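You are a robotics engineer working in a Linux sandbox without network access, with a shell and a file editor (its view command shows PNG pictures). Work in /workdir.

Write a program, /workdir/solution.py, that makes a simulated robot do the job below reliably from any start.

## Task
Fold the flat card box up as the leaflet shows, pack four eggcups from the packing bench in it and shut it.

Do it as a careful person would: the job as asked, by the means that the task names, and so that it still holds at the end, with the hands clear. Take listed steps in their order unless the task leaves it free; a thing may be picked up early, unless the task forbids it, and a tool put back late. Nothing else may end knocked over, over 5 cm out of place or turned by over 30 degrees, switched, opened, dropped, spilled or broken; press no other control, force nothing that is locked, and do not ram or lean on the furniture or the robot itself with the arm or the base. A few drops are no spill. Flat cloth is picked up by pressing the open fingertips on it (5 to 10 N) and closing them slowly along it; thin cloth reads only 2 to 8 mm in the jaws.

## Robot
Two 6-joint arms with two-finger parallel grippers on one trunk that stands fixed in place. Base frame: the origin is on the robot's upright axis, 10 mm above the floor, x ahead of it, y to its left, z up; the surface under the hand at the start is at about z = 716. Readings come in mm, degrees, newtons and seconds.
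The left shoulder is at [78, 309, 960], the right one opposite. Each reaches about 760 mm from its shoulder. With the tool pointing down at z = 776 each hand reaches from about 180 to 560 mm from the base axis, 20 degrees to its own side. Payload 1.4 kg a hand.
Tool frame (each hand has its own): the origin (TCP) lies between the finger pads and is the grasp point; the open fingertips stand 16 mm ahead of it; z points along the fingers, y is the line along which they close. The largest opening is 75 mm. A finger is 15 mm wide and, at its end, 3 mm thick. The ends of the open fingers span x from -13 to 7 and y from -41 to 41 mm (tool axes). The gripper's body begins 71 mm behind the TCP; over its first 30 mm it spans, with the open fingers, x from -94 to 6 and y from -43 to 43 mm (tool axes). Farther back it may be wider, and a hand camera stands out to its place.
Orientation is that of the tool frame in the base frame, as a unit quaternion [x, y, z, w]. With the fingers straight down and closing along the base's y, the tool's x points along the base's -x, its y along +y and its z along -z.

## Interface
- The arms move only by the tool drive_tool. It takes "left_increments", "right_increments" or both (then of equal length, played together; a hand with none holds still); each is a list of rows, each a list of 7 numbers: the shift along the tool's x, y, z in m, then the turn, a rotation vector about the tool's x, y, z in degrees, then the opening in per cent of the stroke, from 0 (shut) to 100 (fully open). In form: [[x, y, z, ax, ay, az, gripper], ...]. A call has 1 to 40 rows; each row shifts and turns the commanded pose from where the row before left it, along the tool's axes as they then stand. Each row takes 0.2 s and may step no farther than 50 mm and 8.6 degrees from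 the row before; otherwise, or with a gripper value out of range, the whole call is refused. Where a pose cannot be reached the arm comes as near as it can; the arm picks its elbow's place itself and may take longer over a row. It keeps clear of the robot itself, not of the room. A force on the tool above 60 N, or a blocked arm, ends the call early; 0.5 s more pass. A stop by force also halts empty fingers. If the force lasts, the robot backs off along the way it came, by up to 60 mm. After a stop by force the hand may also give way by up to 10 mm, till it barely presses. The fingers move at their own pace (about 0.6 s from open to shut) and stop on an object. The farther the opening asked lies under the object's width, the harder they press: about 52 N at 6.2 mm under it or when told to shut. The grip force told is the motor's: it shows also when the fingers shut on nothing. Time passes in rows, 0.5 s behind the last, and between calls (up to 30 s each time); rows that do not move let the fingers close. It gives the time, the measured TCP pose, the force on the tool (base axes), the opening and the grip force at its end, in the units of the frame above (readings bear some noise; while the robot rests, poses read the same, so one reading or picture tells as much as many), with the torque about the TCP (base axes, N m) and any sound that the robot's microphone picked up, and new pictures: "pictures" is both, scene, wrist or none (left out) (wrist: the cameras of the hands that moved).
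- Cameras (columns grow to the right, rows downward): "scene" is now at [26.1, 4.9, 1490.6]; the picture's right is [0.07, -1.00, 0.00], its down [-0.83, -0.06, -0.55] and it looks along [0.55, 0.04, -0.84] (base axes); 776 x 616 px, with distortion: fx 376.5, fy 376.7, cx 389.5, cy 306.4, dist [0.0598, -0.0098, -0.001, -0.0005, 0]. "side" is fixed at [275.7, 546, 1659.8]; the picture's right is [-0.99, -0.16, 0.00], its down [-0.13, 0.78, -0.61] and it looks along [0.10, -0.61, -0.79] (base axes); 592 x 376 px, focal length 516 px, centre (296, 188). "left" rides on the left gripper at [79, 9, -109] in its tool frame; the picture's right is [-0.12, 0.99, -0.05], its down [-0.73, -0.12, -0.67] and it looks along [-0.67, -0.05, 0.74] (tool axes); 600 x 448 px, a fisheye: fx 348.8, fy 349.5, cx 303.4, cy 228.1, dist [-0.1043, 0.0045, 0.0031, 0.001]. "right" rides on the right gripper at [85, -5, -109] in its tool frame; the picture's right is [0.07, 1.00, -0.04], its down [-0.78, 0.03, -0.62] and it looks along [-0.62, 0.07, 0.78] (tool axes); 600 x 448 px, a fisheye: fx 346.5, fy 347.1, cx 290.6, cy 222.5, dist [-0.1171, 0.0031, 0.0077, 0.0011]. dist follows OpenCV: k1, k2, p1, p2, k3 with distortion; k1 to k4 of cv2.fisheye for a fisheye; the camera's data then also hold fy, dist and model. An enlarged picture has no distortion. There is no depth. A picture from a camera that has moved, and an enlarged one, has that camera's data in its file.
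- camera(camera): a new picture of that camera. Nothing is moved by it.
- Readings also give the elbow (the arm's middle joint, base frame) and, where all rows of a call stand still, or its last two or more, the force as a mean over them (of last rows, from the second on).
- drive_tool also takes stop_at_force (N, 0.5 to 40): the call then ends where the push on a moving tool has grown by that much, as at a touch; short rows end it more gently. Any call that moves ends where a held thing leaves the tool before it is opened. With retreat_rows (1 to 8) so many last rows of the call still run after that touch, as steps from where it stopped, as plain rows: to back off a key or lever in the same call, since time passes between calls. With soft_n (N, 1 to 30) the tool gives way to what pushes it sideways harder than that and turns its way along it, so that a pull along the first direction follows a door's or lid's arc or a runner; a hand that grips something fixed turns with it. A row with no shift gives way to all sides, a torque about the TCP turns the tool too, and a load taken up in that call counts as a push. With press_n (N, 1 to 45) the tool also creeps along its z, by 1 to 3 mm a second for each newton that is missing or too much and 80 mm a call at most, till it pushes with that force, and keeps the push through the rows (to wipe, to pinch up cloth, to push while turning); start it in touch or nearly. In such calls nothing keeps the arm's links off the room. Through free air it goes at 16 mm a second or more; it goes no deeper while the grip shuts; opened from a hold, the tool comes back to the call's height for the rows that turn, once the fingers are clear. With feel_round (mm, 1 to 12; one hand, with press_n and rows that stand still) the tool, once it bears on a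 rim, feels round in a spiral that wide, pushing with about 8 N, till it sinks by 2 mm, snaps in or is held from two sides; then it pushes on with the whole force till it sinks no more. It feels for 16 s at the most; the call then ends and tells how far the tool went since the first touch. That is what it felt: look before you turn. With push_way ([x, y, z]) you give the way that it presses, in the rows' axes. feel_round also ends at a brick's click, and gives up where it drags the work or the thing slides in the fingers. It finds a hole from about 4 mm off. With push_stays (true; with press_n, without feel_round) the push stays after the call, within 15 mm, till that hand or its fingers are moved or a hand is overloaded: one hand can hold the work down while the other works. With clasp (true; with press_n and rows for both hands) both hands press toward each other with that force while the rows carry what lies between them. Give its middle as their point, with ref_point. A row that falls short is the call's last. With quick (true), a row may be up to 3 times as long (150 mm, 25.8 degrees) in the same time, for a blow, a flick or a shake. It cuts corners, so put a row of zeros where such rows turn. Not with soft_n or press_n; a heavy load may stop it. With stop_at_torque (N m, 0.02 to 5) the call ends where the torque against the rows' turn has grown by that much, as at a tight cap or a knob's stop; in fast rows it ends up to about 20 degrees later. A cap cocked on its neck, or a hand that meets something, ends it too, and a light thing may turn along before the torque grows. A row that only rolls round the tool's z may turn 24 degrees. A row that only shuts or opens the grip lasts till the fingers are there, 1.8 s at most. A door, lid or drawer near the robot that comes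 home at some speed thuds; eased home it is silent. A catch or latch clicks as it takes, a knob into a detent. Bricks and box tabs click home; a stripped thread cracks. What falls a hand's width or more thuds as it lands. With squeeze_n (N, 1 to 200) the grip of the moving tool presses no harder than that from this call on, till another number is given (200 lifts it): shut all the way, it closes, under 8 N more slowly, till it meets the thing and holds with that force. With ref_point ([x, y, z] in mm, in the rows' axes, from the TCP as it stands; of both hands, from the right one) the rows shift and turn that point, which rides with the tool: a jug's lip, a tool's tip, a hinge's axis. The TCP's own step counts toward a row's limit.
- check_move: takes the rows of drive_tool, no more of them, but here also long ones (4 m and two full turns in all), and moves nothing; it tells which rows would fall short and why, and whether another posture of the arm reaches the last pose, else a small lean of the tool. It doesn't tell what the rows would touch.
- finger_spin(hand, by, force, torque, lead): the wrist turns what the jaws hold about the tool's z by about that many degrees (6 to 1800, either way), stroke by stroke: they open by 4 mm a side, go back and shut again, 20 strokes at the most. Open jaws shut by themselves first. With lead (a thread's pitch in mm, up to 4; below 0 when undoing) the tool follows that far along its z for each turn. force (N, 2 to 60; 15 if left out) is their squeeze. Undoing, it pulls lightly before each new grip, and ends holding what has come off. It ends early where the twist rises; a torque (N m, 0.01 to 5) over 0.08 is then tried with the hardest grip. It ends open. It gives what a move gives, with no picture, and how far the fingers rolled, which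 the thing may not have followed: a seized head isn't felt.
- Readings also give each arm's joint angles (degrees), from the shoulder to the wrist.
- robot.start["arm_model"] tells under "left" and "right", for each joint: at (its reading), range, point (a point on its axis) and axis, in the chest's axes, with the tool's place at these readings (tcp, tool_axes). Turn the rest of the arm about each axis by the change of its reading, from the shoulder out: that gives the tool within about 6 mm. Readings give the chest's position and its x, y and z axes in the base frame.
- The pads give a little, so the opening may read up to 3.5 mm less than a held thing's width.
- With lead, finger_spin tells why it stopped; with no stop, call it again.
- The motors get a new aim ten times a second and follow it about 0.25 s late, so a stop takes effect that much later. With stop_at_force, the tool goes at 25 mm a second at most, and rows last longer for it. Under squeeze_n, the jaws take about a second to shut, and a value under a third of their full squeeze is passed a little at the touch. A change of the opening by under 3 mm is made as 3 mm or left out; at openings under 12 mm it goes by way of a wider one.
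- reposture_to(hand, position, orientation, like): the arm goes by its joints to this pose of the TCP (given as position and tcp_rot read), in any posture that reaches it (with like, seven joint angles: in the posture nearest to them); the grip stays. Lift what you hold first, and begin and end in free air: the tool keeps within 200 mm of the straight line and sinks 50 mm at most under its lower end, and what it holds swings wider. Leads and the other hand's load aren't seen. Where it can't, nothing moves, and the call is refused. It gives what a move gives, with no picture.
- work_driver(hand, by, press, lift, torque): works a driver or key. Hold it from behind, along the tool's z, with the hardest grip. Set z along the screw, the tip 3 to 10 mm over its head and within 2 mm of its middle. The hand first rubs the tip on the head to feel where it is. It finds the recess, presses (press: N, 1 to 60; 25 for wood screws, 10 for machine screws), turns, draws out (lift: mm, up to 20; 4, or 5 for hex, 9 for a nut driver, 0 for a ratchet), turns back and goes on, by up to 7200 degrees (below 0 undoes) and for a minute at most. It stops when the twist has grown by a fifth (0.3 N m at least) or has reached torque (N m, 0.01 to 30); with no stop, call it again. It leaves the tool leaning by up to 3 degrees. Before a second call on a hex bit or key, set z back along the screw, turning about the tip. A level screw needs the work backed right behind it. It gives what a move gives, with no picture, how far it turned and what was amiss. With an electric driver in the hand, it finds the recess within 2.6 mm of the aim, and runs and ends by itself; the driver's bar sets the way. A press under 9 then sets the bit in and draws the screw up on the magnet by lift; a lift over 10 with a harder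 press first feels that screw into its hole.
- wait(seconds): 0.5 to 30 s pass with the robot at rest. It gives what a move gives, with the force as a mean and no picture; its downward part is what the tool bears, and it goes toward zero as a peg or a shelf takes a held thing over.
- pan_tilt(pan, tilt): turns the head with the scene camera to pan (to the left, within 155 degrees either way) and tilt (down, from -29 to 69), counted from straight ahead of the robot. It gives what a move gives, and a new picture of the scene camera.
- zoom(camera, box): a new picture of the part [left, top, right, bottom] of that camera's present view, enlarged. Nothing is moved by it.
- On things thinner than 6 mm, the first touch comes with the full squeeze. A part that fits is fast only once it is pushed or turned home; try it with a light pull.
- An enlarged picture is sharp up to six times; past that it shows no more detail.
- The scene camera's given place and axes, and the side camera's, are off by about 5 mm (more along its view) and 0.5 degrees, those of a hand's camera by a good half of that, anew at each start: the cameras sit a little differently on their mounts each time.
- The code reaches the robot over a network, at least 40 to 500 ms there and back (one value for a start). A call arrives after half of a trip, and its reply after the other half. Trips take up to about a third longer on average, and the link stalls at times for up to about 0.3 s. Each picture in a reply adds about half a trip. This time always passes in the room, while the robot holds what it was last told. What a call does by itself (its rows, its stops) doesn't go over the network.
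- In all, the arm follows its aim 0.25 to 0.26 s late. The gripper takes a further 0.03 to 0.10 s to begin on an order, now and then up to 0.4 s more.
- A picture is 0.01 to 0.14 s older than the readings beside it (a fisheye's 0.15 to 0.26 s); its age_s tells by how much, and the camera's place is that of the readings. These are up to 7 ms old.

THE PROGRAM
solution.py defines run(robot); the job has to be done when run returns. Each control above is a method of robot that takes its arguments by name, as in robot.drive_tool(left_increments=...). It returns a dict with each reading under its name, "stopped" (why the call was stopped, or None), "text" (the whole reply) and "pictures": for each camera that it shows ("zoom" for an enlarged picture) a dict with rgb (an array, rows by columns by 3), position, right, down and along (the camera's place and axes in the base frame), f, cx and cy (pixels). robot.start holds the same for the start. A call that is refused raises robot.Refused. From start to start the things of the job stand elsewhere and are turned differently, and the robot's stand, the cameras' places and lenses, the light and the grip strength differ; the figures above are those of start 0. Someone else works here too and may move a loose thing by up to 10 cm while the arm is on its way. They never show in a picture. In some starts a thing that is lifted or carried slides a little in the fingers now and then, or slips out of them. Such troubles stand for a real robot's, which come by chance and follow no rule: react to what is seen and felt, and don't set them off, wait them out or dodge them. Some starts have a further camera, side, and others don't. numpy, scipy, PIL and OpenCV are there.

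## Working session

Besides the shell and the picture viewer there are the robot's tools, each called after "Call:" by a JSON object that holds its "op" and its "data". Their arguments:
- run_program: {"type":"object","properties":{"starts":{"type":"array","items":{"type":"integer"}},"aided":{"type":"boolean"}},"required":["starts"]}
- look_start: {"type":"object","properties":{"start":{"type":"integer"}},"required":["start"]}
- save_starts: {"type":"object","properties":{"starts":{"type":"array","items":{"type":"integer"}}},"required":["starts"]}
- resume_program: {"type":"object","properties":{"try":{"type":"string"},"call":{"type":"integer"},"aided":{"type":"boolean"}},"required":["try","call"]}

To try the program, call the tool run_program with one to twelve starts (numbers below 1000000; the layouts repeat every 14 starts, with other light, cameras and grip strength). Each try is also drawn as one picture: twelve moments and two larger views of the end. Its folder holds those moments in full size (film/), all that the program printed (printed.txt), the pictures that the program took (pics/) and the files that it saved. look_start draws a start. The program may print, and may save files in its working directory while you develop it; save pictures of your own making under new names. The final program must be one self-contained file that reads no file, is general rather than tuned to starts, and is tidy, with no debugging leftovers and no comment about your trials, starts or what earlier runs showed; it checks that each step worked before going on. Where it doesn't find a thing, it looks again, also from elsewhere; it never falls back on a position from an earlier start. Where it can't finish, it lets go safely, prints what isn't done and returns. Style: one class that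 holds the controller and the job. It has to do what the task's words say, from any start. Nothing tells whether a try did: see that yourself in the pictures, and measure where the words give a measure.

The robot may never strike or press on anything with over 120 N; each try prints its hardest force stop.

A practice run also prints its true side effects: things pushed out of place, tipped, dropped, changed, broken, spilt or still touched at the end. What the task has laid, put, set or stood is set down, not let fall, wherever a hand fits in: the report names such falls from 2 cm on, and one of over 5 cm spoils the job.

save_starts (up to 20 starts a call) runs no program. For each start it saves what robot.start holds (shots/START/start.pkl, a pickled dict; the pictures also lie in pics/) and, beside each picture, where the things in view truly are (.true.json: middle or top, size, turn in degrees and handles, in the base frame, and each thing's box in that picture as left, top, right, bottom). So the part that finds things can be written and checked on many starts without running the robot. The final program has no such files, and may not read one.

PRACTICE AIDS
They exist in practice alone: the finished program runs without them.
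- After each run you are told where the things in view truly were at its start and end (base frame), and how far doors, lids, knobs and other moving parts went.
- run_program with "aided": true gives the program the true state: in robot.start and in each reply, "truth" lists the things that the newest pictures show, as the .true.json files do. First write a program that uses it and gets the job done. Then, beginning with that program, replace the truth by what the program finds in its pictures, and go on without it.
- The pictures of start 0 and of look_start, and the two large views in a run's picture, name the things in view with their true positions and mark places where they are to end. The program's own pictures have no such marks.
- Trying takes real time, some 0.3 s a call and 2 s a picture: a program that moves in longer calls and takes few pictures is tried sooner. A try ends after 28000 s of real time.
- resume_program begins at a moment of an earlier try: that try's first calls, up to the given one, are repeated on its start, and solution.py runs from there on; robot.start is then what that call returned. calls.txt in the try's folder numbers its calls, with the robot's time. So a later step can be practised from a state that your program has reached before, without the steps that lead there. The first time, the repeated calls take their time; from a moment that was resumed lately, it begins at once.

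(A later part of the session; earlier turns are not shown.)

```bash
cd /workdir && sed -n 1,270p src/e_act.py
```

```text
    # ------------------------------------------------------------------ ways of the hands

    def way(self, point, axes, grip=None, force=(0, 0, 0), at=(0, 0, 0)):
        """A way that is given in the box frame; the force acts at an offset from the fingertips' middle."""
        box = turn(self.state[BOX[3]] * EZ)
        return Way(self.spot(*point), box @ axes, grip, np.r_[box @ force, box @ np.cross(at, force)])

    def local(self, point):
        return turn(-self.state[BOX[3]] * EZ) @ (point - self.state[BOX[:3]])

    def obstacles(self):
        """Small balls that cover the rims of the eggcups and the edges of the box."""
        balls = [(*cup + 18 * heading(angle) + 27 * EZ, 8) for cup in self.cups for angle in range(0, 360, 45)]
        for corners in self.corners():
            for a, b in zip(corners, np.roll(corners, 1, 0)):
                balls += [(*p, THICK / 2) for p in np.linspace(a, b, 2 + int(np.linalg.norm(b - a) / 12))]
        return np.array(balls)

    def margin(self, hand, ways, obstacles, other=None, least=-np.inf):
        """The least room that an arm has at these ways, in its joints and from all that is about it."""
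        if other is None:
            other = self.balls(OTHER[hand], self.goal[OTHER[hand]], self.grip[OTHER[hand]])
        q, room = None, np.inf
        for way in ways:
            q, miss = self.solve(hand, way.point, way.axes, q, self.true_pose)
            if miss > 0.2:
                return -10 - 15 * miss
            grip = self.grip[hand] if way.grip is None else way.grip
            balls, true = (self.balls(hand, q, grip, pose) for pose in (None, self.true_pose(hand, q)))
            aimed = self.trunk_gap(self.balls(hand, q + self.give(hand, q, way.force), 50)) if way.force[2] < -20 else 99
            body = np.delete(true, [0, 1, 2, 9, 10, 11], 0)
            rooms = np.array([1.2 * np.abs(self.model[hand]["range"] - q[:, None]).min() - 6, 0.6 * (q[2] - 24),
                              (body[:, 2] - body[:, 3]).min() - self.state[BOX[2]] + 4, self.gap(body, obstacles) + 6,
                              min(self.trunk_gap(balls), aimed - 20) / 2 - 3, self.gap(balls, other) / 2 - 3])
            self.rooms = np.minimum(rooms, self.rooms if room < np.inf else rooms)  # DEV
            room = min(room, -4 * np.log(np.exp(-rooms / 4).sum()))
            if room <= least:
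                break
        return room

    def choose(self, hand, options, ways, ample=15, other=None):
        """The first option whose ways leave the arm ample room, or else the one that leaves it the most."""
        obstacles, best, most = self.obstacles(), None, -np.inf
        for option in options:
            room = self.margin(hand, ways(option), obstacles, other, most)
            if room > most:
                best, most = option, room
            if room > ample:
                break
        return best

    def here(self, hand):
        return Way(*self.tip(hand, self.goal[hand]), self.grip[hand], self.force[hand])

    def above(self, way, height=SAFE):
        level = max(way.point[2], self.state[BOX[2]] + height + self.hang(way.axes))
        return way._replace(point=np.r_[way.point[:2], level], force=FREE)

    def rise(self, hand, height=SAFE):
        way = self.here(hand)
        if way.force.any() or way.point[2] < self.above(way, height).point[2] - 3:
            self.move({hand: [way._replace(force=way.force / 2), way._replace(force=FREE), self.above(way, height)]})

    def visit(self, hand, way, height=SAFE):
        """Takes a hand up, over and down to a way."""
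        self.rise(hand, height)
        self.swing(hand, self.above(way, height))
        self.move({hand: [way]})
        self.check_arrival(hand)

    def check_arrival(self, hand):
        if np.linalg.norm(self.tip(hand)[0] - self.here(hand).point) > 22:
            raise RuntimeError(f"the {hand} hand is held up")

    def retire(self, hand):
        """Takes a hand out of the other's way and out of the head's view."""
        side = 1 if hand == "left" else -1
        way = Way(np.array([200, side * 560, self.state[BOX[2]] + 230]), down(side * 60))
        if np.linalg.norm(self.here(hand).point - way.point) > 50:
            self.rise(hand)
            self.swing(hand, way)

    def hold(self, hand, x, y, ways=()):
        """Pins the card to the bench with shut fingers, at or ahead of a spot, clear of the other hand's ways."""
        def fingers(option, z=THICK + 3, press=0.0):
            shift, lean, toward = option
            return self.way((x, y + shift, z), down(toward - 75 * side, lean, toward), 0, (0, 0, -press))

        side, x = -1 if hand == "left" else 1, max(x, 25 - self.inset(0, y))
        ahead = bearing(self.spot(x, y) - self.model[hand]["point"][0]) - self.state[BOX[3]]
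        other = [self.balls(OTHER[hand], self.solve(OTHER[hand], *way[:2])[0], way.grip) for way in ways]
        options = product((0, 25, 50, 75, 110) if ways else (0,), (35, 43, 50, 56), (70 * side, 90 * side, ahead))
        option = self.choose(hand, sorted(options, key=lambda o: o[0] + (o[1] - 35) ** 2 / 6),
                             lambda o: [fingers(o, press=28)], 2, np.vstack(other) if ways else None)
        for again in range(2):
            self.visit(hand, fingers(option, 15))
            self.move({hand: [fingers(option, press=press) for press in (0, 5, 14, 28)]}, 6)
            if y < -100:
                self.forget([FOLD["back"], FOLD["lid"]], 2, 0)
            if self.measure([self.overview()], {}) or again:
                return
            self.survey()

    # ------------------------------------------------------------------ creases

    def finger(self, point, axes, grip, side, force=(0, 0, 0)):
        """The way that puts the lowest corner of the pad on a side at a point of the box frame."""
        at = axes[:, 1] * np.sign(axes[:, 1] @ side) * grip / 2 - axes[:, 0] * np.clip(60 * axes[2, 0], -7, 6)
        return self.way(point - at, axes, grip, force, at)

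    def stance(self, name, roll):
        """Tool axes with the right hand's pads along a crease, and the place on it to work at; the left hand holds."""
        def placed(option):
            flip, tilt, along = option
            axes = turn(roll * heading(out + 90)) @ down(ahead - flip, tilt, ahead)
            return axes, np.r_[crease, 0] + along * heading(ahead)

        def ways(option):
            axes, foot = placed(option)
            return [self.finger(foot + u * heading(out) + z * EZ, axes, 60, heading(out))
                    for u, z in ((width + 8, 0), (width + 8, SAFE), (20, SAFE), (20, 20), (-15, 38), (-0.7 * width, 15))]

        self.survey()
        crease, (out, width) = PANELS[name][1], FLAPS[name]
        ahead = (out + 90) % 180
        option = self.choose("right", [(flip, tilt, along) for tilt in (30, 20, 40, 10) for flip in (0, 180)
                                       for along in (-15, -35, 10)], ways, 8)
        self.hold("left", -25 * heading(out)[0], 5 if "side" in name else -185, ways(option))
        return placed(option)

    def prise(self, hand, name, crease, again):
        """Pinches a panel's edge against a finger that stands behind its crease, and rolls it up."""
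        def jaws(option, angle, spare=None, press=0.0, share=1.0, lift=0.0):
            flip, tilt, along = option
            span = (back + width * heading(angle)[0]) * heading(out) + (width * heading(angle)[1] - THICK) * EZ
            grip = min(STROKE, np.linalg.norm(span) + (spare or 0))
            axes = turn(np.degrees(np.arcsin(unit(span)[2])) * heading(out - 90)) @ down(out + 90 * flip, tilt, out + 90 * flip)
            foot = np.r_[crease, THICK + lift + 7 * np.sin(np.radians(tilt))] + along * heading(out + 90) - back * heading(out)
            return self.way(foot + grip / 2 * unit(span), axes, 0 if spare is None else grip,
                            -press * (EZ + 0.04 * (spare is None) * heading(out)), -share * span / 2)

        (out, width), flat = FLAPS[name], self.state[FOLD[name]] < RAISED
        width *= heading(self.state[FOLD[name]])[0]
        back = 14 if flat else 67 - width
        option = self.choose(hand, [(f, t, a) for t in (0, 5, 10) for f in (1, -1) for a in np.roll((0, -25, 25), again)],
                             lambda o: [jaws(o, 0, 8, PRESS, 0.5, 15), jaws(o, 42, 8)], -1)
        most = next((angle for angle in range(50 if flat else 70, 30, -4)
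                     if self.solve(hand, *jaws(option, angle + 4, 0)[:2])[1] < 2.5), 30)
        self.visit(hand, jaws(option, 10, 12, lift=40))
        for top, force in ((28, 21 + 3 * again), (most, 16)) if flat else ((most, 8),):
            self.move({hand: [jaws(option, 0, 12, lift=22 if flat else 42)]})
            if not self.measure([self.shoot(hand)], {}):
                raise RuntimeError("the box is not where it was")
            self.move({hand: [jaws(option, -1, 12, press, 0) for press in (0, 3, 5)]
                       + [jaws(option, -1, 12, k * PRESS, 0.5 * k) for k in (0.4, 0.7, 1)]}, 5)
            self.move({hand: [jaws(option, -1, None, PRESS, 0.5)] * 6}, 5, squeeze_n=force)
            self.pad("pinched", hand, crease, out)
            self.move({hand: [jaws(option, angle, None, np.clip(51 - 0.6 * angle, 24, PRESS))
                              for angle in (*np.linspace(0, top, 20), *[top] * (8 if flat else 40))]})
            self.pad("a %d" % top, hand, crease, out)
            self.move({hand: [jaws(option, k * top, 2, 24) for k in (0.95, 0.85, 0.7, 0.55)]
                       + [jaws(option, top / 3, 12, press) for press in (24, 12, 0, 0)]
                       + [jaws(option, top / 3, 12, lift=6)]}, squeeze_n=200)
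            self.state[FOLD[name]] += 8

    def lift(self, hand, name):
        """Lifts a flat panel that stands out over the bench's edge from below."""
        def pad(angle, share=0.0, push=0.0, off=0.0):
            c, s = heading(angle)[:2]
            along, across = c * heading(out) + s * EZ, c * EZ - s * heading(out)
            return self.finger(foot + width * along + off * heading(out) + 15 * axes[:, 2], axes, STROKE,
                               heading(out), share * MOMENT / width * across - push * along)

        crease, (out, width) = PANELS[name][1], FLAPS[name]
        axes, foot = self.stance(name, 22)
        self.visit(hand, pad(0, off=15))
        self.move({hand: [pad(0, 0, push) for push in (0, 3)]
                   + [pad(angle, min(1, angle / 15), np.interp(angle, (20, 50), (6.5, 0))) for angle in range(0, 56, 5)]}, 8)
        self.pad("lifted", hand, crease, out)
        self.move({hand: [pad(angle, angle / 25 - 1) for angle in range(50, 24, -5)] + [pad(25, off=20)]}, 8)

    def bend(self, hand, name, top, press=0.0, dwell=0):
        """Pushes a raised panel over to the angle top and lets it come back slowly."""
        crease, (out, width), start = PANELS[name][1], FLAPS[name], self.state[FOLD[name]]
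        axes, foot = self.stance(name, 0)
        reach = width - 12

        def pad(angle, torque=0.0, off=0.0, press=0.0):
            c, s = heading(angle)[:2]
            if angle <= 90:
                u, z = width * c + THICK / 2, max(4, width * s - 12 - 5 * c)
                force = np.array([-1 - 0.2 * c, 0]) / (width * max(s, 0.55))
            else:
                u, z, force = reach * c + THICK / 2 * s, reach * s + THICK / 2 * (1 - c), np.array([-s, c]) / reach
            return self.finger(foot + (u + off) * heading(out) + z * EZ, axes, 50, heading(out),
                               (torque * force[0] - 0.6 * s * press) * heading(out) + (torque * force[1] - press) * EZ)

        self.visit(hand, pad(start, off=9))
        torque = MOMENT
        self.move({hand: [pad(start, k * torque) for k in (0, 0.3, 0.6, 0.8)]
                   + [pad(a, torque) for a in np.linspace(start, 105, 20)]}, 8)
        for _ in range(3):
            self.pad("torque %.0f" % torque, hand, crease, out)
            behind = (self.local(self.tip(hand)[0]) - self.local(pad(105).point)) @ heading(out)
            if behind < 4:
                break
            torque += 0.12 * min(behind, 10) * reach
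            self.move({hand: [pad(105, torque)] * 2})
        self.move({hand: [pad(a, torque) for a in np.arange(110, top, 6)]
                   + [pad(top, torque, press=k * press) for k in (0, 0.5, 1)]}, 8)
        if dwell:
            self.call("wait", seconds=dwell)
        self.pad("bent", hand, crease, out)
        self.move({hand: [pad(top * (KEEP + k * (1 - KEEP)), torque * max(k, 0)) for k in np.arange(1, -0.25, -0.1)]}, 8)
        self.pad("off", hand, crease, out)
        self.rise(hand)

    def tuck(self, hand, across, along, top=157):
        """One finger takes an ear round its crease, low down at first; then the other backs the side from outside."""
        ear = ("far" if across > 0 else "near") + (" front ear" if along > 0 else " back ear")
        start, out, ahead = np.clip(self.state[FOLD[ear]], -48, -40), across * EX, along * EY
        crease = 80 * out + 83 * ahead

        def jaws(tilt, angle, push=0.0, off=0.0):
            c, s = heading(angle)[:2]
            low = np.interp(angle, (-30, 5, 40, 70), (0, 1, 1, 0))
            inner = 4 - 40 * s + 5 * c + off
            grip = max(0, np.interp(angle, (110, top), (22, 1)) - inner) * np.interp(angle, (45, 70), (0, 1))
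            axes = down((28 * low * across - 90) * along, tilt, -90 * along)
            point = crease + inner * out + (40 * c + 5 * s + 15 - 7 * low) * ahead + (20 - 11 * low) * EZ
            return self.finger(point, axes, grip, -out, -push * (c * out + s * ahead) * np.interp(angle, (130, top), (1, 0)))

        tilt = self.choose(hand, (40, 33, 47),
                           lambda t: [self.above(jaws(t, start, off=20)), jaws(t, 5), jaws(t, 40), jaws(t, top)], 6)
        self.visit(hand, jaws(tilt, start, off=20))
        self.move({hand: [jaws(tilt, a, 0.7) for a in np.linspace(start, 30, 8)]}, 10)
        self.pad('30', hand, crease[:2], 90 - 90 * across, -1)
        self.check_arrival(hand)
        self.move({hand: [jaws(tilt, a, 1) for a in np.linspace(38, top, 16)]}, 10)
        self.call("wait", seconds=4)
        self.pad("top", hand, crease[:2], 90 - 90 * across, -1)
        self.move({hand: [jaws(tilt, a, (a - 80) / (top - 80)) for a in np.linspace(top, 75, 9)]}, 10)
        self.pad("off", hand, crease[:2], 90 - 90 * across, -1)
        self.rise(hand)

    def card(self, name, point, **folds):
        """Where a point of the flat blank would be in the box frame with these folds, and its panel's axes."""
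        state = self.state.copy()
        state[BOX], state[[FOLD[crease] for crease in folds]] = 0, list(folds.values())
        axes, shift = self.frames(state)[name]
        return axes @ point + shift, axes

    def hem(self, front, roll):
        """The outside of the front wall and the inner wall: the ridge between them, and the axes of each."""
        rim = np.interp(roll, (20, 50, 140, 180), (2, 12, 18, 85))
        ridge, inner = self.card("inner", (0, 144.5, 0), front=front, rim=rim, inner=roll - rim)
        return ridge, turn(front * EX), inner

    def raise_front(self, hand):
        """Shut fingers wedge under the inner wall's edge and push the front wall upright."""
        def wedge(tilt, front, share=1.0, off=0.0):
            ridge, _, inner = self.hem(front, 8 + 32 * share)
            return self.finger(ridge + 34 * inner[:, 1] + off * EY, turn(-35 * EX) @ down(0, tilt, 0), 0, -EY,
                               share * MOMENT / 90 * unit([0, -1, 0.9 - front / 70]))

        tilt = self.choose(hand, (10, 20, 30), lambda t: [wedge(t, 0), wedge(t, 85)], 6)
        self.visit(hand, wedge(tilt, 0, 0, 25))
        self.move({hand: [wedge(tilt, front, min(1, front / 10)) for front in range(0, 86, 5)]}, 8)
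        self.call("wait", seconds=6)
        self.pad("up", hand, (0, 86.5), 90, -1)
```

```bash
cd /workdir && sed -n 270,520p src/e_act.py
```

```text
        self.pad("up", hand, (0, 86.5), 90, -1)
        self.move({hand: [wedge(tilt, 35 + 50 * k, k) for k in np.linspace(1, 0, 8)]}, 10)
        self.pad("off", hand, (0, 86.5), 90, -1)

    def crease_hem(self, hand):
        """The jaws take the inner wall by its faces, raise the front wall by it if need be, and break its crease."""
        def jaws(tilt, front, roll, grip, torques=(0, 0), depth=22):
            ridge, _, inner = self.hem(front, roll)
            force = np.cross(EX, ridge - 86.5 * EY) * MOMENT * (torques[0] - torques[1]) / 58 ** 2
            way = self.way(ridge + inner @ [0, depth, THICK / 2], turn((front + roll - 90) * EX) @ down(0, tilt, 0),
                           grip, force, -depth * inner[:, 1])
            return way._replace(force=way.force + np.r_[0, 0, 0, MOMENT * torques[1] * heading(self.state[BOX[3]])])

        front, roll = self.state[FOLD["front"]], self.state[FOLD["rim"]] + self.state[FOLD["inner"]]
        grip = 70 if front > 20 else 40
        tilt = self.choose(hand, (10, 20, 30), lambda t: [jaws(t, front, roll, grip), jaws(t, 26, 96, 0)], 6)
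        self.visit(hand, jaws(tilt, front, roll, grip, depth=65), 130)
        self.move({hand: [jaws(tilt, front, roll, grip)] + [jaws(tilt, front, roll, 0)] * 4}, 10)
        self.pad("pinch", hand, (0, 86.5), 90, -1)
        if front < 35:
            self.move({hand: [jaws(tilt, front + 10, roll, 0, (0.8, 0)), jaws(tilt, 84, 26, 0, (0.8, -0.6))]}, 6)
            self.call("wait", seconds=6)
            self.pad("up", hand, (0, 86.5), 90, -1)
            self.move({hand: [jaws(tilt, 50, 50, 0)]}, 6)
        self.move({hand: [jaws(tilt, 38, 55, 0, (0, 0.7)), jaws(tilt, 26, 96, 0, (-0.2, 0.6))]}, 6)
        self.call("wait", seconds=5)
        self.pad("broken", hand, (0, 86.5), 90, -1)
        self.move({hand: [jaws(tilt, 45, 55, 0), jaws(tilt, 64, 44, 0, (0.3, -0.1))]}, 6)
        self.pad("up", hand, (0, 86.5), 90, -1)
        self.move({hand: [jaws(tilt, 45, 55, 0)] + [jaws(tilt, 45, 55, 60)] * 3 + [jaws(tilt, 45, 55, 60, depth=70)]}, 8)
        self.pad("off", hand, (0, 86.5), 90, -1)

    def roll_hem(self, hand):
        """One finger backs the front wall, the other rolls the inner wall over the ears; then the jaws pinch both."""
        stages = np.array([(44, 74, 60, 12), (62, 85, 54, 0), (72, 95, 38, 0), (72, 112, 24, 0), (76, 140, 8, 0),
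                           (88, 162, 0, 0)])  # the front wall's angle, the roll, the hand's lean, the outer finger's gap

        def jaws(tilt, stage, off=0.0):
            front, roll, lean, gap = (np.interp(stage, range(len(stages)), v) for v in stages.T)
            ridge, wall, inner = self.hem(front, roll)
            point, across = ridge + 33 * inner[:, 1], turn(-lean * EX) @ EY
            force = np.interp(roll, (60, 115), (0, 0.7)) * MOMENT / 33 * inner[:, 2]
            force += max(0, MOMENT * (front - 45) / 43 - np.cross(point - 86.5 * EY, force)[0]) / 46 * wall[:, 2]
            grip = ((wall @ [0, 53, -THICK / 2] + (0, 86.5, THICK / 2) - point)
                    @ (across if front + lean < 90 else wall[:, 2] / (wall[:, 2] @ across)))
            return self.finger(point + (13, off, 0), turn(-lean * EX) @ down(0, tilt, 0), grip + gap, -EY, force * (off == 0))

        def pinch(z, grip, press):
            return self.way((20, min(83.5, 91 - grip / 2), z), down(0, tilt, 0), grip, (0, 0, -press))

        tilt = self.choose(hand, (10, 20, 30), lambda t: [jaws(t, 0, 45), jaws(t, 2), jaws(t, 5)], 6)
        self.visit(hand, jaws(tilt, 0, 45), 130)
        self.move({hand: [jaws(tilt, 0, 1)]}, 8)
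        self.pad("s 0", hand, (0, 86.5), 90, -1)
        self.move({hand: [jaws(tilt, k) for k in np.arange(1, 25) / 6]}, 8)
        self.pad("s 4", hand, (0, 86.5), 90, -1)
        self.move({hand: [pinch(*step) for step in ((38, 30, 5), (32, 30, 7), (28, 27, 9), (27, 23, 8), (27, 19, 6))]}, 4)
        for press in (11, 15, 20, 25):
            self.move({hand: [pinch(min(27, self.local(self.tip(hand)[0])[2]), 0, 5)] * 9}, squeeze_n=35)
            self.pad("shut", hand, (0, 86.5), 90, -1)
            if self.reply[hand + "_opening"] < 11.5:
                return
            self.move({hand: [pinch(27, self.reply[hand + "_opening"] + 10, k * press) for k in (0.5, 0.7, 0.9, 1, 1)]}, 4)
        raise RuntimeError("the inner wall does not go down")

    def latch_hem(self):
        """The right hand stops the inner wall's foot and pushes it; the left one presses it down by its rim."""
        def stop(y, z, push=0.0, press=0.0):
            return self.way((-35, wall + y, z), down(-15, 55, 75), 0, (0, push, -press))

        def rim(z, push=0.0, press=0.0):
            return self.way((-20, wall - 3, z), down(62, 20, -28), 0, (0, -0.7 * push, -press))

        self.rise("right", 20)
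        wall = self.local(self.tip("left")[0])[1]
        self.move({"right": [stop(-30, 22), stop(-8, 18), stop(-7, 17, 3)]}, 12)
        self.move({"right": [stop(-7, 6, push, press) for push, press in ((3, 2), (2.5, 5), (2, 9.5), (1.5, 9.5))]}, 6)
        self.pad("stop", "right", (0, 86.5), 90, 1)
        self.pad("left", "left", (0, 86.5), 90, -1)
        wall, jaws = self.local(self.tip("left")[0])[1], Way(*self.tip("left"), 26)
        self.move({"left": [jaws] * 4 + [self.above(jaws, 65)]}, squeeze_n=200)
        self.move({"left": [rim(75)]})
        self.move({"left": [rim(58), rim(57, press=4), rim(56, press=8)]}, 4)
        self.pad("10", "left", (0, 86.5), 90, -1)
        for push in (7, 9, 11):
            steps = list(zip(push * np.array([0.5, 0.8, 1, 1, 1, 1, 1, 1, 0.8, 0.5]), (8, 8, 8, 8, 11, 15, 20, 26, 30, 30)))
            self.move({"left": [rim(55, *step) for step in steps], "right": [stop(-5, 10, push) for push, _ in steps]})
            self.pad("push %d" % push, "right", (0, 86.5), 90, 1)
            self.pad("40", "left", (0, 86.5), 90, -1)
            if self.clicks:
                break
        self.move({"left": [rim(55, press=20)], "right": [stop(-8, 9), stop(-25, 15)]})
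        self.rise("left")
        self.pad("off", "left", (0, 86.5), 90, -1)

    def swing_back(self, end):
        """The jaws take the lid by its flap, pull the back wall up by it and let it down to the angle end."""
        flap = self.state[FOLD["flap"]]

        def jaws(tilt, back, grip, pull=0.0, depth=25):
            point, _ = self.card("flap", (0, depth - 339, -grip / 2), back=back, lid=0)
            return self.finger(np.maximum(point, (0, -400, 3)), turn(min(50, 90 - flap - back) * EX) @ down(0, tilt, 0),
                               grip, -EY, pull * turn(-back * EX) @ (0, -1, 0.15))

        start, top = self.state[FOLD["back"]] + 0.8 * self.state[FOLD["lid"]], min(90, 130 - flap)
        level = max(start, 40 - flap)
        tilt = self.choose("right", (10, 20, 30), lambda t: [jaws(t, start, 50, depth=-30), jaws(t, top, 0)], 3)
        self.visit("right", jaws(tilt, start, 50, depth=-30))
        self.move({"right": [jaws(tilt, start, 50, depth=28), jaws(tilt, level, 26)] + [jaws(tilt, level, 0)] * 5}, 8)
        self.pad("held", "right", (0, -86.5), -90, 1)
        self.move({"right": [jaws(tilt, back, 0, 3) for back in np.linspace(level, top, 16)]}, 12)
        self.pad("up", "right", (0, -86.5), -90, 1)
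        if self.reply["right_opening"] < 1:
            raise RuntimeError("the flap is not in the jaws")
        self.call("wait", seconds=8 if end else 1)
        self.move({"right": [jaws(tilt, back, 0, 2) for back in np.linspace(top, end, 12)]}, 15)
        self.pad("rest", "right", (0, -86.5), -90, 1)
        self.move({"right": [jaws(tilt, end + 4, grip) for grip in (0, 0, 30, 50, 50)] + [jaws(tilt, end + 4, 50, depth=-30)]}, 10)

    def straddle(self, first, second, force, tilt=5):
        """The way that puts the fingertips at two points of the box's middle plane."""
        _, y, z = span = np.subtract(second, first)
        axes = turn(bearing((y, z)) * EX) @ down(0, tilt, 0)
        return self.way(first + span / 2 + 0.1 * tilt * EZ, axes, np.linalg.norm(span), force)

    def bring_lid(self):
        """The right hand brings the lid over while the left one backs the front wall."""
        def under(point, lean=55, grip=0.0, force=(0, 0, 0)):
            return self.finger(np.array(point), turn(lean * EX) @ down(0, 5, 0), grip, EY, force)

        def behind(angle, push=0.0, press=0.0):
            back = min(90, angle / 1.15)
            point, _ = self.card("lid", (0, -197, 0), back=back, lid=angle - back)
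            lean = np.interp(angle, (70, 110, 126, 149), (55, 64, 63, 46))  # the lower finger backs the wall
            return under(point, lean, min(1.2 * (point[2] - 12), STROKE), (0, push, -press))

        def ahead(y, push=0.0):
            return self.way((0, y, 42), turn(-50 * EX) @ down(0, 5, 0), 0, (0, -push, 0))

        angles = np.linspace(30, 149, 25)
        pushes = np.interp(angles, (30, 100, 120, 140, 149), (0, 1.3, 3.2, 3, 1))
        self.visit("left", ahead(105))
        self.visit("right", under((0, -350, 40)))
        self.move({"right": [under((0, -330, 9))]})
        self.move({"left": [ahead(91)],
                   "right": [under((0, y, z)) for y, z in ((-284, 9), (-262, 60), (-226, 122))] + [behind(30)]}, 10)
        self.pad("R", "right", (0, -86.5), -90, 1)
        self.move({"left": [ahead(91, push) for push in pushes],
                   "right": [behind(angle, push, max(0, angle - 90) / 40) for angle, push in zip(angles, pushes)]}, 6)
        self.pad("R", "right", (0, -86.5), -90, 1)
        self.pad("L", "left", (0, 86.5), 90, 1)
        self.move({"left": [ahead(135)]}, 12)

    def tuck_flap(self):
        """One left finger takes the lid down, the other bends the flap into the box; the right hand backs the wall."""
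        def jaws(rise, flap, push=0.0, press=1.0, lever=29):
            folds = dict(back=90, lid=90 - rise, flap=flap)
            return self.straddle(self.card("lid", (0, -264, 0), **folds)[0],
                                 self.card("flap", (0, -299 - lever, 0), **folds)[0], turn(rise * EX) @ (0, -push, -press), 15)

        def both(steps, pace):
            wall = [self.straddle((0, -89, 44), (0, -42, 84), (0, 1 + step[2], -1)) for step in steps]
            self.move({"left": [jaws(*step) for step in steps], "right": wall}, pace)
            self.pad("R", "right", (0, -86.5), -90, 1)
            self.pad("L", "left", (0, 86.5), 90, 1)

        self.move({"left": [self.way((0, y, 162), down(0, 5, 0), 60) for y in (150, 55)] + [jaws(34, 35), jaws(28, 25)]}, 12)
        both([(24, 20, 0), (21, 20, 0), (21, 35, 0)], 4)
        push = 3.5
        both([(21, flap, np.interp(flap, (50, 75), (0, push))) for flap in range(45, 116, 5)], 4)
        for _ in range(4):
            left, right = (self.local(self.tip(hand)[0])[1] - self.local(self.here(hand).point)[1] for hand in HANDS)
            if left - right < 3:
                break
            push += 0.1 * min(left - right, 10)
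            both([(21, 115, push)] * 2, 4)
        both([(rise, 115, push) for rise in (18, 15, 13, 11)], 3)
        both([(11, 100, push / 2, 2, 21), (10, 70, 1, 3, 20), (9, 20, 0, 3, 22)], 3)
        both([(4, -10, 0, 4), (0, -20, 0, 7), (-1, -20, 0, 10), (-1, -20, -1, 10)], 3)

    # ------------------------------------------------------------------ carrying

    def drag(self, place):
        """Takes a raised side by its faces and slides the box to a place (x, y, turn)."""
        def jaws(option, share, grip, z=22.0, off=0.0):
            across, flip, tilt = option
            self.state[BOX] = start + share * (end - start)
            off += 0.4 * share * (93 - sides[across])                    # a side that leans springs the box back
            way = self.way((across * (81 + off), -25, z), down(90 * flip, tilt, 90 * flip), grip)
            self.state[BOX] = start
            return way

        start, end = self.state[BOX], np.insert(np.array(place, float), 2, self.state[BOX[2]])
        sides = {-1: self.state[FOLD["near side"]], 1: self.state[FOLD["far side"]]}
        option = self.choose("right", [(a, f, t) for t in (10, 20, 30, 0, 40) for f in (1, -1) for a in sides
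                                       if sides[a] >= min(40, max(sides.values()))],
                             lambda o: [jaws(o, share, STROKE, z) for share in (0, 1) for z in (22, SAFE)], 5)
        self.visit("right", jaws(option, 0, STROKE, off=8))
        self.move({"right": [jaws(option, 0, grip, off=grip / 8) for grip in (60, 45, 30, 15, 0, 0, 0, 0)]}, squeeze_n=35)
        self.move({"right": [jaws(option, share, 0, 30) for share in np.linspace(0, 1, 8)]}, 12)
        last, pull = jaws(option, 1, 0, 30), np.zeros(6)
        for _ in range(2):
            point, axes = self.tip("right")
            pull += np.r_[0.1 * np.clip(last.point - point, -15, 15)[:2], 0, 0, 0, 120 * turn_vector(last.axes @ axes.T)[2]]
            self.move({"right": [last._replace(force=pull.copy())]})
        self.move({"right": [jaws(option, 1, grip, 26, grip / 8) for grip in (0, 0, 15, 35, 55, STROKE)]}, squeeze_n=200)
        self.state[BOX] = end
        self.rise("right")

    def cup_way(self, foot, yaw, lean, grip):
        """The jaws about an eggcup that stands at foot."""
        yaw += self.state[BOX[3]]
        return Way(foot + 15 * EZ + (0.5 + 12 * np.tan(np.radians(lean))) * heading(yaw), down(yaw, lean, yaw), grip)

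    def cup_grips(self, cup, place):
        """The yaw and lean with which the left hand takes an eggcup, and those with which it sets it down."""
        def ways(foot, option, grip):
            return [self.cup_way(foot, *option, grip), self.above(self.cup_way(foot, *option, grip))]

        def best(foot, lean, grip):
            ahead = bearing(foot - self.model["left"]["point"][0]) * (not self.packed(foot))
            return self.choose("left", [(yaw, lean) for yaw in sorted(range(-120, 61, 15), key=lambda y: abs(y - ahead))],
                               lambda option: ways(foot, option, grip), 6)

        return self.choose("left", ((best(cup, lean, STROKE), best(place, lean, 60)) for lean in (10, 20, 30, 0, 38, 46, 55)),
                           lambda pair: ways(cup, pair[0], STROKE) + ways(place, pair[1], 60), 4)

    def carry(self, cup, place):
        """Takes the eggcup that stands at cup and sets it down at place; tells whether it got there."""
        pick, put = self.cup_grips(cup, place)
        self.visit("left", self.above(self.cup_way(cup, *pick, STROKE)))
        seen = [foot for foot in self.find_cups(self.shoot("left"), cup, 70) if np.linalg.norm(foot - cup) < 25]
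        if not seen:
            return False
        self.move({"left": [self.cup_way(seen[0] + lift * EZ, *pick, STROKE) for lift in (35, 0)]}, 10)
        self.move({"left": [self.cup_way(seen[0], *pick, 0)] * 5}, squeeze_n=20)
        self.laden = True
        for way in (self.above(self.cup_way(seen[0], *pick, 0)), self.above(self.cup_way(place, *put, 0)),
                    self.cup_way(place + 10 * EZ, *put, 0), self.cup_way(place - 2 * EZ, *put, 0)):
            if self.reply["left_opening"] > 30:
                self.move({"left": [way]}, 15 if way.point[2] > place[2] + 20 else 4)
        width, self.laden = self.reply["left_opening"], False
        self.move({"left": [self.here("left")._replace(grip=min(STROKE, width + 10))] * 2}, squeeze_n=200)
        self.rise("left")
        return width > 30

    def packed(self, cup):
        return np.abs(self.local(cup)[:2]).max() < 75
```

```bash
cd /workdir && cat lg.sh; grep -n "checkpoint tuck_ears" -A75 runs/086_start150/log.txt | cut -c1-210 | head -90
```

```text
#!/bin/bash
# lg.sh [run prefix] : compact log
cd /workdir; d=$(ls -d runs/${1}* | tail -1); cat $d/log.txt | tr -s ' ' | sed 's/\[ /[/g; s/ \]/]/g; /^ \. /s/ T\[.*//' | grep -vE '^ [~^]+$|^ real|stops so far'; date +%T
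125:== checkpoint tuck_ears call 446 t 1100.6 T[389 -9 729 -2 t0] inner=17.4 flap=22.3? FS=86.6 FFE=86.4 FBE=82.6 FW=22.0? NS=87.6 NFE=80.8 NBE=84.7 NW=22.2?
126-447 LOOK s197/236 [386.3  -7.5  -1.6] err [-3.1  1.7 -0. ] 
127-    . 451 up u -16.5 v 0 z 89.7 Fu -1.3 Fv 0.0 Fz -1.4 g 0.0 35 T[389 -9 729 -2 t0] front=79.3 rim=10.0 inner=40.2 flap=22.3? FS=86.4 FFE=88.3 FBE=82.6 FW=22.0? NS=84.4 NFE=87.9 NBE=84.7 NW=22.2?
128-    . 452 off u 74.6 v 0 z 58.1 Fu -1.4 Fv -0.6 Fz -1.7 g 0.0 36 T[389 -9 729 -2 t0] front=43.8 rim=1.4 inner=22.7 flap=22.3? FS=86.3 FFE=86.5 FBE=82.6 FW=22.0? NS=84.4 NFE=80.9 NBE=84.7 NW=22.2?
129-457 LOOK s187/272 l0/162 [387.3  -7.5  -1.8] err [-2.1  1.7 -0.3] front=41(44) inner=29(23) 
130-    . 460 pinch u 48.6 v 6 z 57.3 Fu 0.2 Fv 0.1 Fz -0.1 g 2.0 51 T[389 -9 729 -2 t0] front=43.0 rim=1.9 inner=24.1 flap=22.3? FS=86.3 FFE=86.4 FBE=82.6 FW=22.0? NS=84.4 NFE=80.8 NBE=84.7 NW=22.2?
131-    . 462 broken u 34.0 v 9 z 41.8 Fu 2.1 Fv -0.8 Fz -1.4 g 2.0 51 T[389 -9 729 -2 t0] front=24.5 rim=10.0 inner=85.5 flap=22.3? FS=86.3 FFE=86.4 FBE=82.6 FW=22.0? NS=84.4 NFE=80.8 NBE=84.7 NW=22.2?
132-    . 463 up u 17.2 v 9 z 70.7 Fu -0.6 Fv -0.9 Fz -1.3 g 2.0 51 T[389 -9 729 -2 t0] front=58.8 rim=2.0 inner=47.1 flap=22.3? FS=86.3 FFE=86.4 FBE=82.6 FW=22.0? NS=82.8 NFE=83.5 NBE=84.7 NW=22.2?
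133-    . 464 off u -0.0 v 7 z 101.5 Fu -0.2 Fv 0.1 Fz 0.8 g 60.3 0 T[389 -9 729 -2 t0] front=44.0 rim=1.4 inner=48.3 flap=22.3? FS=86.3 FFE=86.4 FBE=82.6 FW=22.0? NS=82.8 NFE=80.8 NBE=84.7 NW=22.2?
134-468 LOOK s172/274 l67/143 [387.2  -7.6  -1.8] err [-2.2  1.8 -0.1] front=46(44) inner=47(48) 
135-    . 471 s 0 u 30.3 v -14 z 75.9 Fu -3.5 Fv -2.3 Fz -1.2 g 47.0 0 T[389 -9 729 -2 t0] front=48.7 rim=2.4 inner=56.2 flap=22.3? FS=86.3 FFE=86.4 FBE=82.6 FW=22.0? NS=82.8 NFE=80.9 NBE=84.7 NW=22.2?
136-    . 472 s 4 u -34.2 v -10 z 63.6 Fu -4.8 Fv -9.7 Fz -16.5 g 29.3 0 T[389 -9 729 -2 t0] front=90.5 rim=8.4 inner=69.1 flap=22.3? FS=86.1 FFE=90.2 FBE=82.6 FW=22.0? NS=81.5 NFE=90.9 NBE=84.7 NW=22.2?
137-    . 474 shut u -8.4 v -11 z 55.8 Fu -4.9 Fv -12.6 Fz -25.7 g 0.0 39 T[389 -9 729 -2 t0] front=90.9 rim=18.1 inner=74.6 flap=22.3? FS=85.8 FFE=99.0 FBE=82.6 FW=22.0? NS=81.5 NFE=93.3 NBE=84.7 NW=22.2?
138-   !! gap 7 trunk 62
139-   !! gap 11 trunk 62
140-    . 477 stop u -17.6 v 37 z 4.2 Fu 1.4 Fv 0.0 Fz -8.9 g 0.0 39 T[390 -9 729 -2 t0] front=90.6 rim=18.5 inner=75.0 flap=22.3? FS=85.6 FFE=91.4 FBE=82.6 FW=22.0? NS=81.5 NFE=92.0 NBE=84.7 NW=22.2?
141-    . 477 left u -8.4 v -11 z 55.9 Fu -4.8 Fv -12.5 Fz -25.5 g 0.0 40 T[390 -9 729 -2 t0] front=90.6 rim=18.5 inner=75.0 flap=22.3? FS=85.6 FFE=91.4 FBE=82.6 FW=22.0? NS=81.5 NFE=92.0 NBE=84.7 NW=22.2?
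142-    . 480 10 u -7.5 v 9 z 58.5 Fu -2.1 Fv 0.2 Fz -11.7 g 0.0 39 T[390 -9 729 -2 t0] front=63.0 rim=15.7 inner=92.1 flap=22.3? FS=85.6 FFE=86.5 FBE=82.6 FW=22.0? NS=81.6 NFE=83.9 NBE=84.7 NW=22.2?
143-    . 481 push 7 u -2.1 v 38 z 18.3 Fu -1.2 Fv -0.2 Fz 1.3 g 0.0 39 T[387 -8 729 -1 t0] front=69.6 rim=15.5 inner=93.9 flap=22.3? FS=85.5 FFE=86.8 FBE=82.5 FW=22.0? NS=83.0 NFE=85.8 NBE=84.6 NW=22.2?
144-    . 481 40 u -18.6 v 15 z 50.1 Fu 2.3 Fv 3.4 Fz -24.3 g 0.0 39 T[387 -8 729 -1 t0] front=69.6 rim=15.5 inner=93.9 flap=22.3? FS=85.5 FFE=86.8 FBE=82.5 FW=22.0? NS=83.0 NFE=85.8 NBE=84.6 NW=22.2?
145-    . 482 push 9 u -2.2 v 37 z 18.6 Fu 0.3 Fv -0.3 Fz 1.3 g 0.0 39 T[387 -8 729 -2 t0] front=69.5 rim=15.5 inner=94.9 flap=22.3? FS=85.5 FFE=86.8 FBE=82.5 FW=22.0? NS=83.5 NFE=86.0 NBE=84.6 NW=22.2?
146-    . 482 40 u -16.5 v 15 z 49.6 Fu -0.2 Fv 2.4 Fz -28.0 g 0.0 39 T[387 -8 729 -2 t0] front=69.5 rim=15.5 inner=94.9 flap=22.3? FS=85.5 FFE=86.8 FBE=82.5 FW=22.0? NS=83.5 NFE=86.0 NBE=84.6 NW=22.2?
147-    . 483 push 11 u -0.1 v 38 z 20.9 Fu 0.1 Fv -0.2 Fz 1.8 g 0.0 39 T[380 -5 729 -2 t0] front=68.5 rim=15.3 inner=95.9 flap=22.3? FS=85.5 FFE=86.6 FBE=82.5 FW=22.0? NS=84.0 NFE=86.0 NBE=84.6 NW=22.2?
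148-    . 483 40 u -14.7 v 22 z 49.0 Fu -0.7 Fv 2.2 Fz -27.2 g 0.0 39 T[380 -5 729 -2 t0] front=68.5 rim=15.3 inner=95.9 flap=22.3? FS=85.5 FFE=86.6 FBE=82.5 FW=22.0? NS=84.0 NFE=86.0 NBE=84.6 NW=22.2?
149-    . 485 off u -8.8 v 20 z 86.1 Fu -1.6 Fv -1.1 Fz -2.6 g 0.0 39 T[379 -9 729 -1 t0] front=68.2 rim=8.6 inner=62.5 flap=22.3? FS=85.4 FFE=86.6 FBE=82.5 FW=22.0? NS=84.5 NFE=86.2 NBE=84.6 NW=22.2?
150-PRINT While trying to raise the front wall and roll the inner wall into its slots: the tabs have not clicked into their slots @ ['fold_front']
151-489 LOOK s265/328 [377.6  -7.3  -1.6] err [-2.4  1.7  0.4] 
152-489 drag [398.  -5.   0.]
153-499 LOOK s261/328 [395.7  -6.   -0.3] err [-2.3  2.  -0.3] 
154-501 LOOK s270/328 [395.4  -6.1  -0.3] err [-2.6  1.9 -0.3] 
155-505 LOOK s167/209 [395.4  -6.1  -0.3] err [-2.4  1.5 -0.1] rim=36(7) inner=71(56) 
156-    . 508 s 0 u 28.3 v -11 z 74.0 Fu -0.8 Fv -0.7 Fz 0.4 g 47.3 0 T[398 -8 729 0 t0] front=49.9 rim=7.4 inner=56.1 flap=22.2? FS=85.4 FFE=86.4 FBE=82.5 FW=22.0? NS=88.0 NFE=85.5 NBE=84.6 NW=22.1?
157-    . 509 s 4 u -29.8 v -6 z 60.9 Fu -5.0 Fv -9.4 Fz -15.9 g 28.1 0 T[398 -8 729 0 t0] front=90.5 rim=11.1 inner=69.6 flap=22.2? FS=85.3 FFE=90.5 FBE=82.5 FW=22.0? NS=87.4 NFE=90.1 NBE=84.6 NW=22.1?
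158-    . 511 shut u -8.0 v -8 z 55.5 Fu -4.9 Fv -12.9 Fz -25.9 g 0.0 17 T[398 -8 729 0 t0] front=90.5 rim=21.7 inner=82.9 flap=22.2? FS=85.2 FFE=91.0 FBE=82.5 FW=22.0? NS=87.4 NFE=90.3 NBE=84.6 NW=22.1?
159-   !! gap 7 trunk 71
160-   !! gap 10 trunk 70
161-    . 514 stop u -19.0 v 36 z 4.0 Fu 2.7 Fv -0.1 Fz -9.2 g 0.0 39 T[398 -8 729 0 t0] front=85.5 rim=27.5 inner=89.1 flap=22.2? FS=85.3 FFE=89.0 FBE=82.5 FW=22.0? NS=87.4 NFE=89.1 NBE=84.6 NW=22.1?
162-    . 514 left u -4.1 v -7 z 54.8 Fu -5.3 Fv -13.0 Fz -26.6 g 0.0 17 T[398 -8 729 0 t0] front=85.5 rim=27.5 inner=89.1 flap=22.2? FS=85.3 FFE=89.0 FBE=82.5 FW=22.0? NS=87.4 NFE=89.1 NBE=84.6 NW=22.1?
163-    . 517 10 u -4.2 v 13 z 55.2 Fu -1.0 Fv 0.6 Fz -9.4 g 0.0 39 T[398 -8 729 0 t0] front=50.9 rim=20.3 inner=97.3 flap=22.2? FS=86.7 FFE=84.6 FBE=82.5 FW=22.0? NS=87.4 NFE=85.1 NBE=84.6 NW=22.1?
164-    . 518 push 7 u -2.1 v 40 z 12.6 Fu -0.8 Fv -0.1 Fz 1.6 g 0.0 39 T[397 -7 729 0 t0] front=55.9 rim=20.3 inner=98.3 flap=22.2? FS=87.9 FFE=89.4 FBE=82.4 FW=22.0? NS=88.1 NFE=86.3 NBE=84.6 NW=22.1?
165-    . 518 40 u -13.0 v 17 z 47.8 Fu 2.2 Fv 3.3 Fz -24.7 g 0.0 39 T[397 -7 729 0 t0] front=55.9 rim=20.3 inner=98.3 flap=22.2? FS=87.9 FFE=89.4 FBE=82.4 FW=22.0? NS=88.1 NFE=86.3 NBE=84.6 NW=22.1?
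166-    . 519 push 9 u 5.7 v 39 z 20.8 Fu -2.3 Fv 0.3 Fz 1.4 g 0.0 40 T[390 0 730 0 t1] front=65.1 rim=20.9 inner=97.1 flap=22.2? FS=88.2 FFE=87.3 FBE=82.4 FW=22.0? NS=88.1 NFE=87.3 NBE=84.5 NW=22.1?
167-    . 519 40 u -16.7 v 25 z 47.0 Fu 3.5 Fv 3.4 Fz -22.2 g 0.0 39 T[390 0 730 0 t1] front=65.1 rim=20.9 inner=97.1 flap=22.2? FS=88.2 FFE=87.3 FBE=82.4 FW=22.0? NS=88.1 NFE=87.3 NBE=84.5 NW=22.1?
168-    . 520 push 11 u 5.8 v 40 z 20.1 Fu -1.8 Fv 0.3 Fz 2.2 g 0.0 39 T[389 0 729 0 t0] front=64.7 rim=20.9 inner=97.7 flap=22.2? FS=88.5 FFE=87.4 FBE=82.4 FW=22.0? NS=88.5 NFE=87.5 NBE=84.5 NW=22.1?
169-    . 520 40 u -15.5 v 25 z 46.9 Fu 1.9 Fv 3.1 Fz -23.4 g 0.0 39 T[389 0 729 0 t0] front=64.7 rim=20.9 inner=97.7 flap=22.2? FS=88.5 FFE=87.4 FBE=82.4 FW=22.0? NS=88.5 NFE=87.5 NBE=84.5 NW=22.1?
170-    . 522 off u -5.2 v 25 z 83.7 Fu 1.4 Fv 1.0 Fz 2.4 g 0.0 39 T[389 -1 729 0 t0] front=65.5 rim=14.0 inner=66.1 flap=22.2? FS=88.5 FFE=87.5 FBE=82.4 FW=22.0? NS=89.0 NFE=87.8 NBE=84.5 NW=22.1?
171-PRINT While trying to raise the front wall and roll the inner wall into its slots: the tabs have not clicked into their slots @ ['fold_front']
172-526 LOOK s269/328 [386.5   0.8  -0.5] err [-2.5  1.8 -0.5] 
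173-528 LOOK s266/328 [386.6   0.7  -0.5] err [-2.4  1.7 -0.5] 
174-532 LOOK s172/234 [386.8   0.6  -0.5] err [-1.8  1.6  0. ] rim=34(12) inner=69(58) 
175-    . 535 s 0 u 29.7 v -14 z 73.8 Fu -2.4 Fv -1.5 Fz -0.4 g 47.3 0 T[389 -1 729 0 t0] front=51.8 rim=11.8 inner=57.6 flap=22.2? FS=88.4 FFE=86.5 FBE=82.4 FW=22.0? NS=89.0 NFE=86.6 NBE=84.5 NW=22.1?
176-    . 536 s 4 u -25.4 v -7 z 54.0 Fu -3.6 Fv -6.9 Fz -12.1 g 29.0 1 T[389 -1 729 0 t0] front=85.3 rim=17.3 inner=83.7 flap=22.2? FS=88.0 FFE=89.2 FBE=82.4 FW=22.0? NS=88.7 NFE=89.2 NBE=84.5 NW=22.1?
177-    . 538 shut u -12.6 v -9 z 41.2 Fu -2.5 Fv -7.7 Fz -17.3 g 10.1 30 T[389 -1 729 0 t0] front=90.5 rim=25.6 inner=132.8 flap=22.2? FS=89.2 FFE=89.9 FBE=82.4 FW=22.0? NS=89.2 NFE=89.9 NBE=84.5 NW=22.1?
178-   !! gap 6 trunk 62
179-   !! gap 10 trunk 62
180-    . 541 stop u -16.9 v 35 z 4.1 Fu 2.4 Fv -0.2 Fz -9.1 g 0.0 39 T[388 0 729 -1 t0] front=90.5 rim=28.1 inner=132.5 flap=22.2? FS=89.5 FFE=89.9 FBE=82.4 FW=22.0? NS=89.5 NFE=89.9 NBE=84.5 NW=22.1?
181-    . 541 left u -11.1 v -9 z 40.9 Fu -2.3 Fv -7.0 Fz -16.3 g 9.6 32 T[388 0 729 -1 t0] front=90.5 rim=28.1 inner=132.5 flap=22.2? FS=89.5 FFE=89.9 FBE=82.4 FW=22.0? NS=89.5 NFE=89.9 NBE=84.5 NW=22.1?
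182-    . 544 10 u -8.6 v 21 z 57.6 Fu -1.7 Fv -1.5 Fz -11.5 g 0.0 39 T[388 0 729 -1 t0] front=89.6 rim=20.9 inner=131.2 flap=22.2? FS=89.5 FFE=89.6 FBE=82.3 FW=22.0? NS=89.5 NFE=89.6 NBE=84.5 NW=22.1?
183-    . 545 push 7 u -17.8 v 35 z 4.4 Fu 6.5 Fv -0.3 Fz -1.3 g 0.0 39 T[388 0 730 -1 t1] front=89.6 rim=21.1 inner=130.9 back=-1.5 flap=22.2? FS=89.5 FFE=89.6 FBE=82.3 FW=22.0? NS=89.5 NFE=89.6 NBE=84.5 NW=22
184-    . 545 40 u -13.0 v 25 z 51.0 Fu 0.1 Fv 1.3 Fz -28.1 g 0.0 40 T[388 0 730 -1 t1] front=89.6 rim=21.1 inner=130.9 back=-1.5 flap=22.2? FS=89.5 FFE=89.6 FBE=82.3 FW=22.0? NS=89.5 NFE=89.6 NBE=84.5 NW=22.1?
185-    . 546 push 9 u -17.2 v 35 z 4.2 Fu 6.6 Fv -0.2 Fz -0.2 g 0.0 39 T[387 1 730 -2 t1] front=89.6 rim=21.0 inner=131.0 back=-1.5 flap=22.2? FS=89.5 FFE=89.6 FBE=82.3 FW=22.0? NS=89.5 NFE=89.6 NBE=84.5 NW=22
186-    . 546 40 u -13.3 v 26 z 51.0 Fu -0.6 Fv 1.2 Fz -28.0 g 0.0 39 T[387 1 730 -2 t1] front=89.6 rim=21.0 inner=131.0 back=-1.5 flap=22.2? FS=89.5 FFE=89.6 FBE=82.3 FW=22.0? NS=89.5 NFE=89.6 NBE=84.5 NW=22.1
187-    . 547 push 11 u -16.7 v 35 z 4.4 Fu 7.4 Fv -0.2 Fz -0.1 g 0.0 40 T[387 1 732 -2 t2] front=89.6 rim=20.7 inner=131.3 back=-1.9 flap=22.2? FS=89.5 FFE=89.6 FBE=82.3 FW=22.0? NS=89.5 NFE=89.6 NBE=84.5 NW=2
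188-    . 547 40 u -11.6 v 26 z 51.4 Fu -2.2 Fv 0.9 Fz -29.8 g 0.0 40 T[387 1 732 -2 t2] front=89.6 rim=20.7 inner=131.3 back=-1.9 flap=22.2? FS=89.5 FFE=89.6 FBE=82.3 FW=22.0? NS=89.5 NFE=89.6 NBE=84.5 NW=22.1
189-    . 549 off u -3.9 v 19 z 84.4 Fu -1.2 Fv -0.1 Fz -2.4 g 0.0 39 T[386 -33 732 -2 t2] front=48.2 rim=12.8 inner=78.5 back=1.2 flap=22.2? FS=87.9 FFE=86.5 FBE=82.2 FW=22.0? NS=86.8 NFE=84.2 NBE=84.2 NW=22.1
190-PRINT While trying to raise the front wall and roll the inner wall into its slots: the tabs have not clicked into their slots @ ['fold_front']
191-GAVE UP fold_front
```

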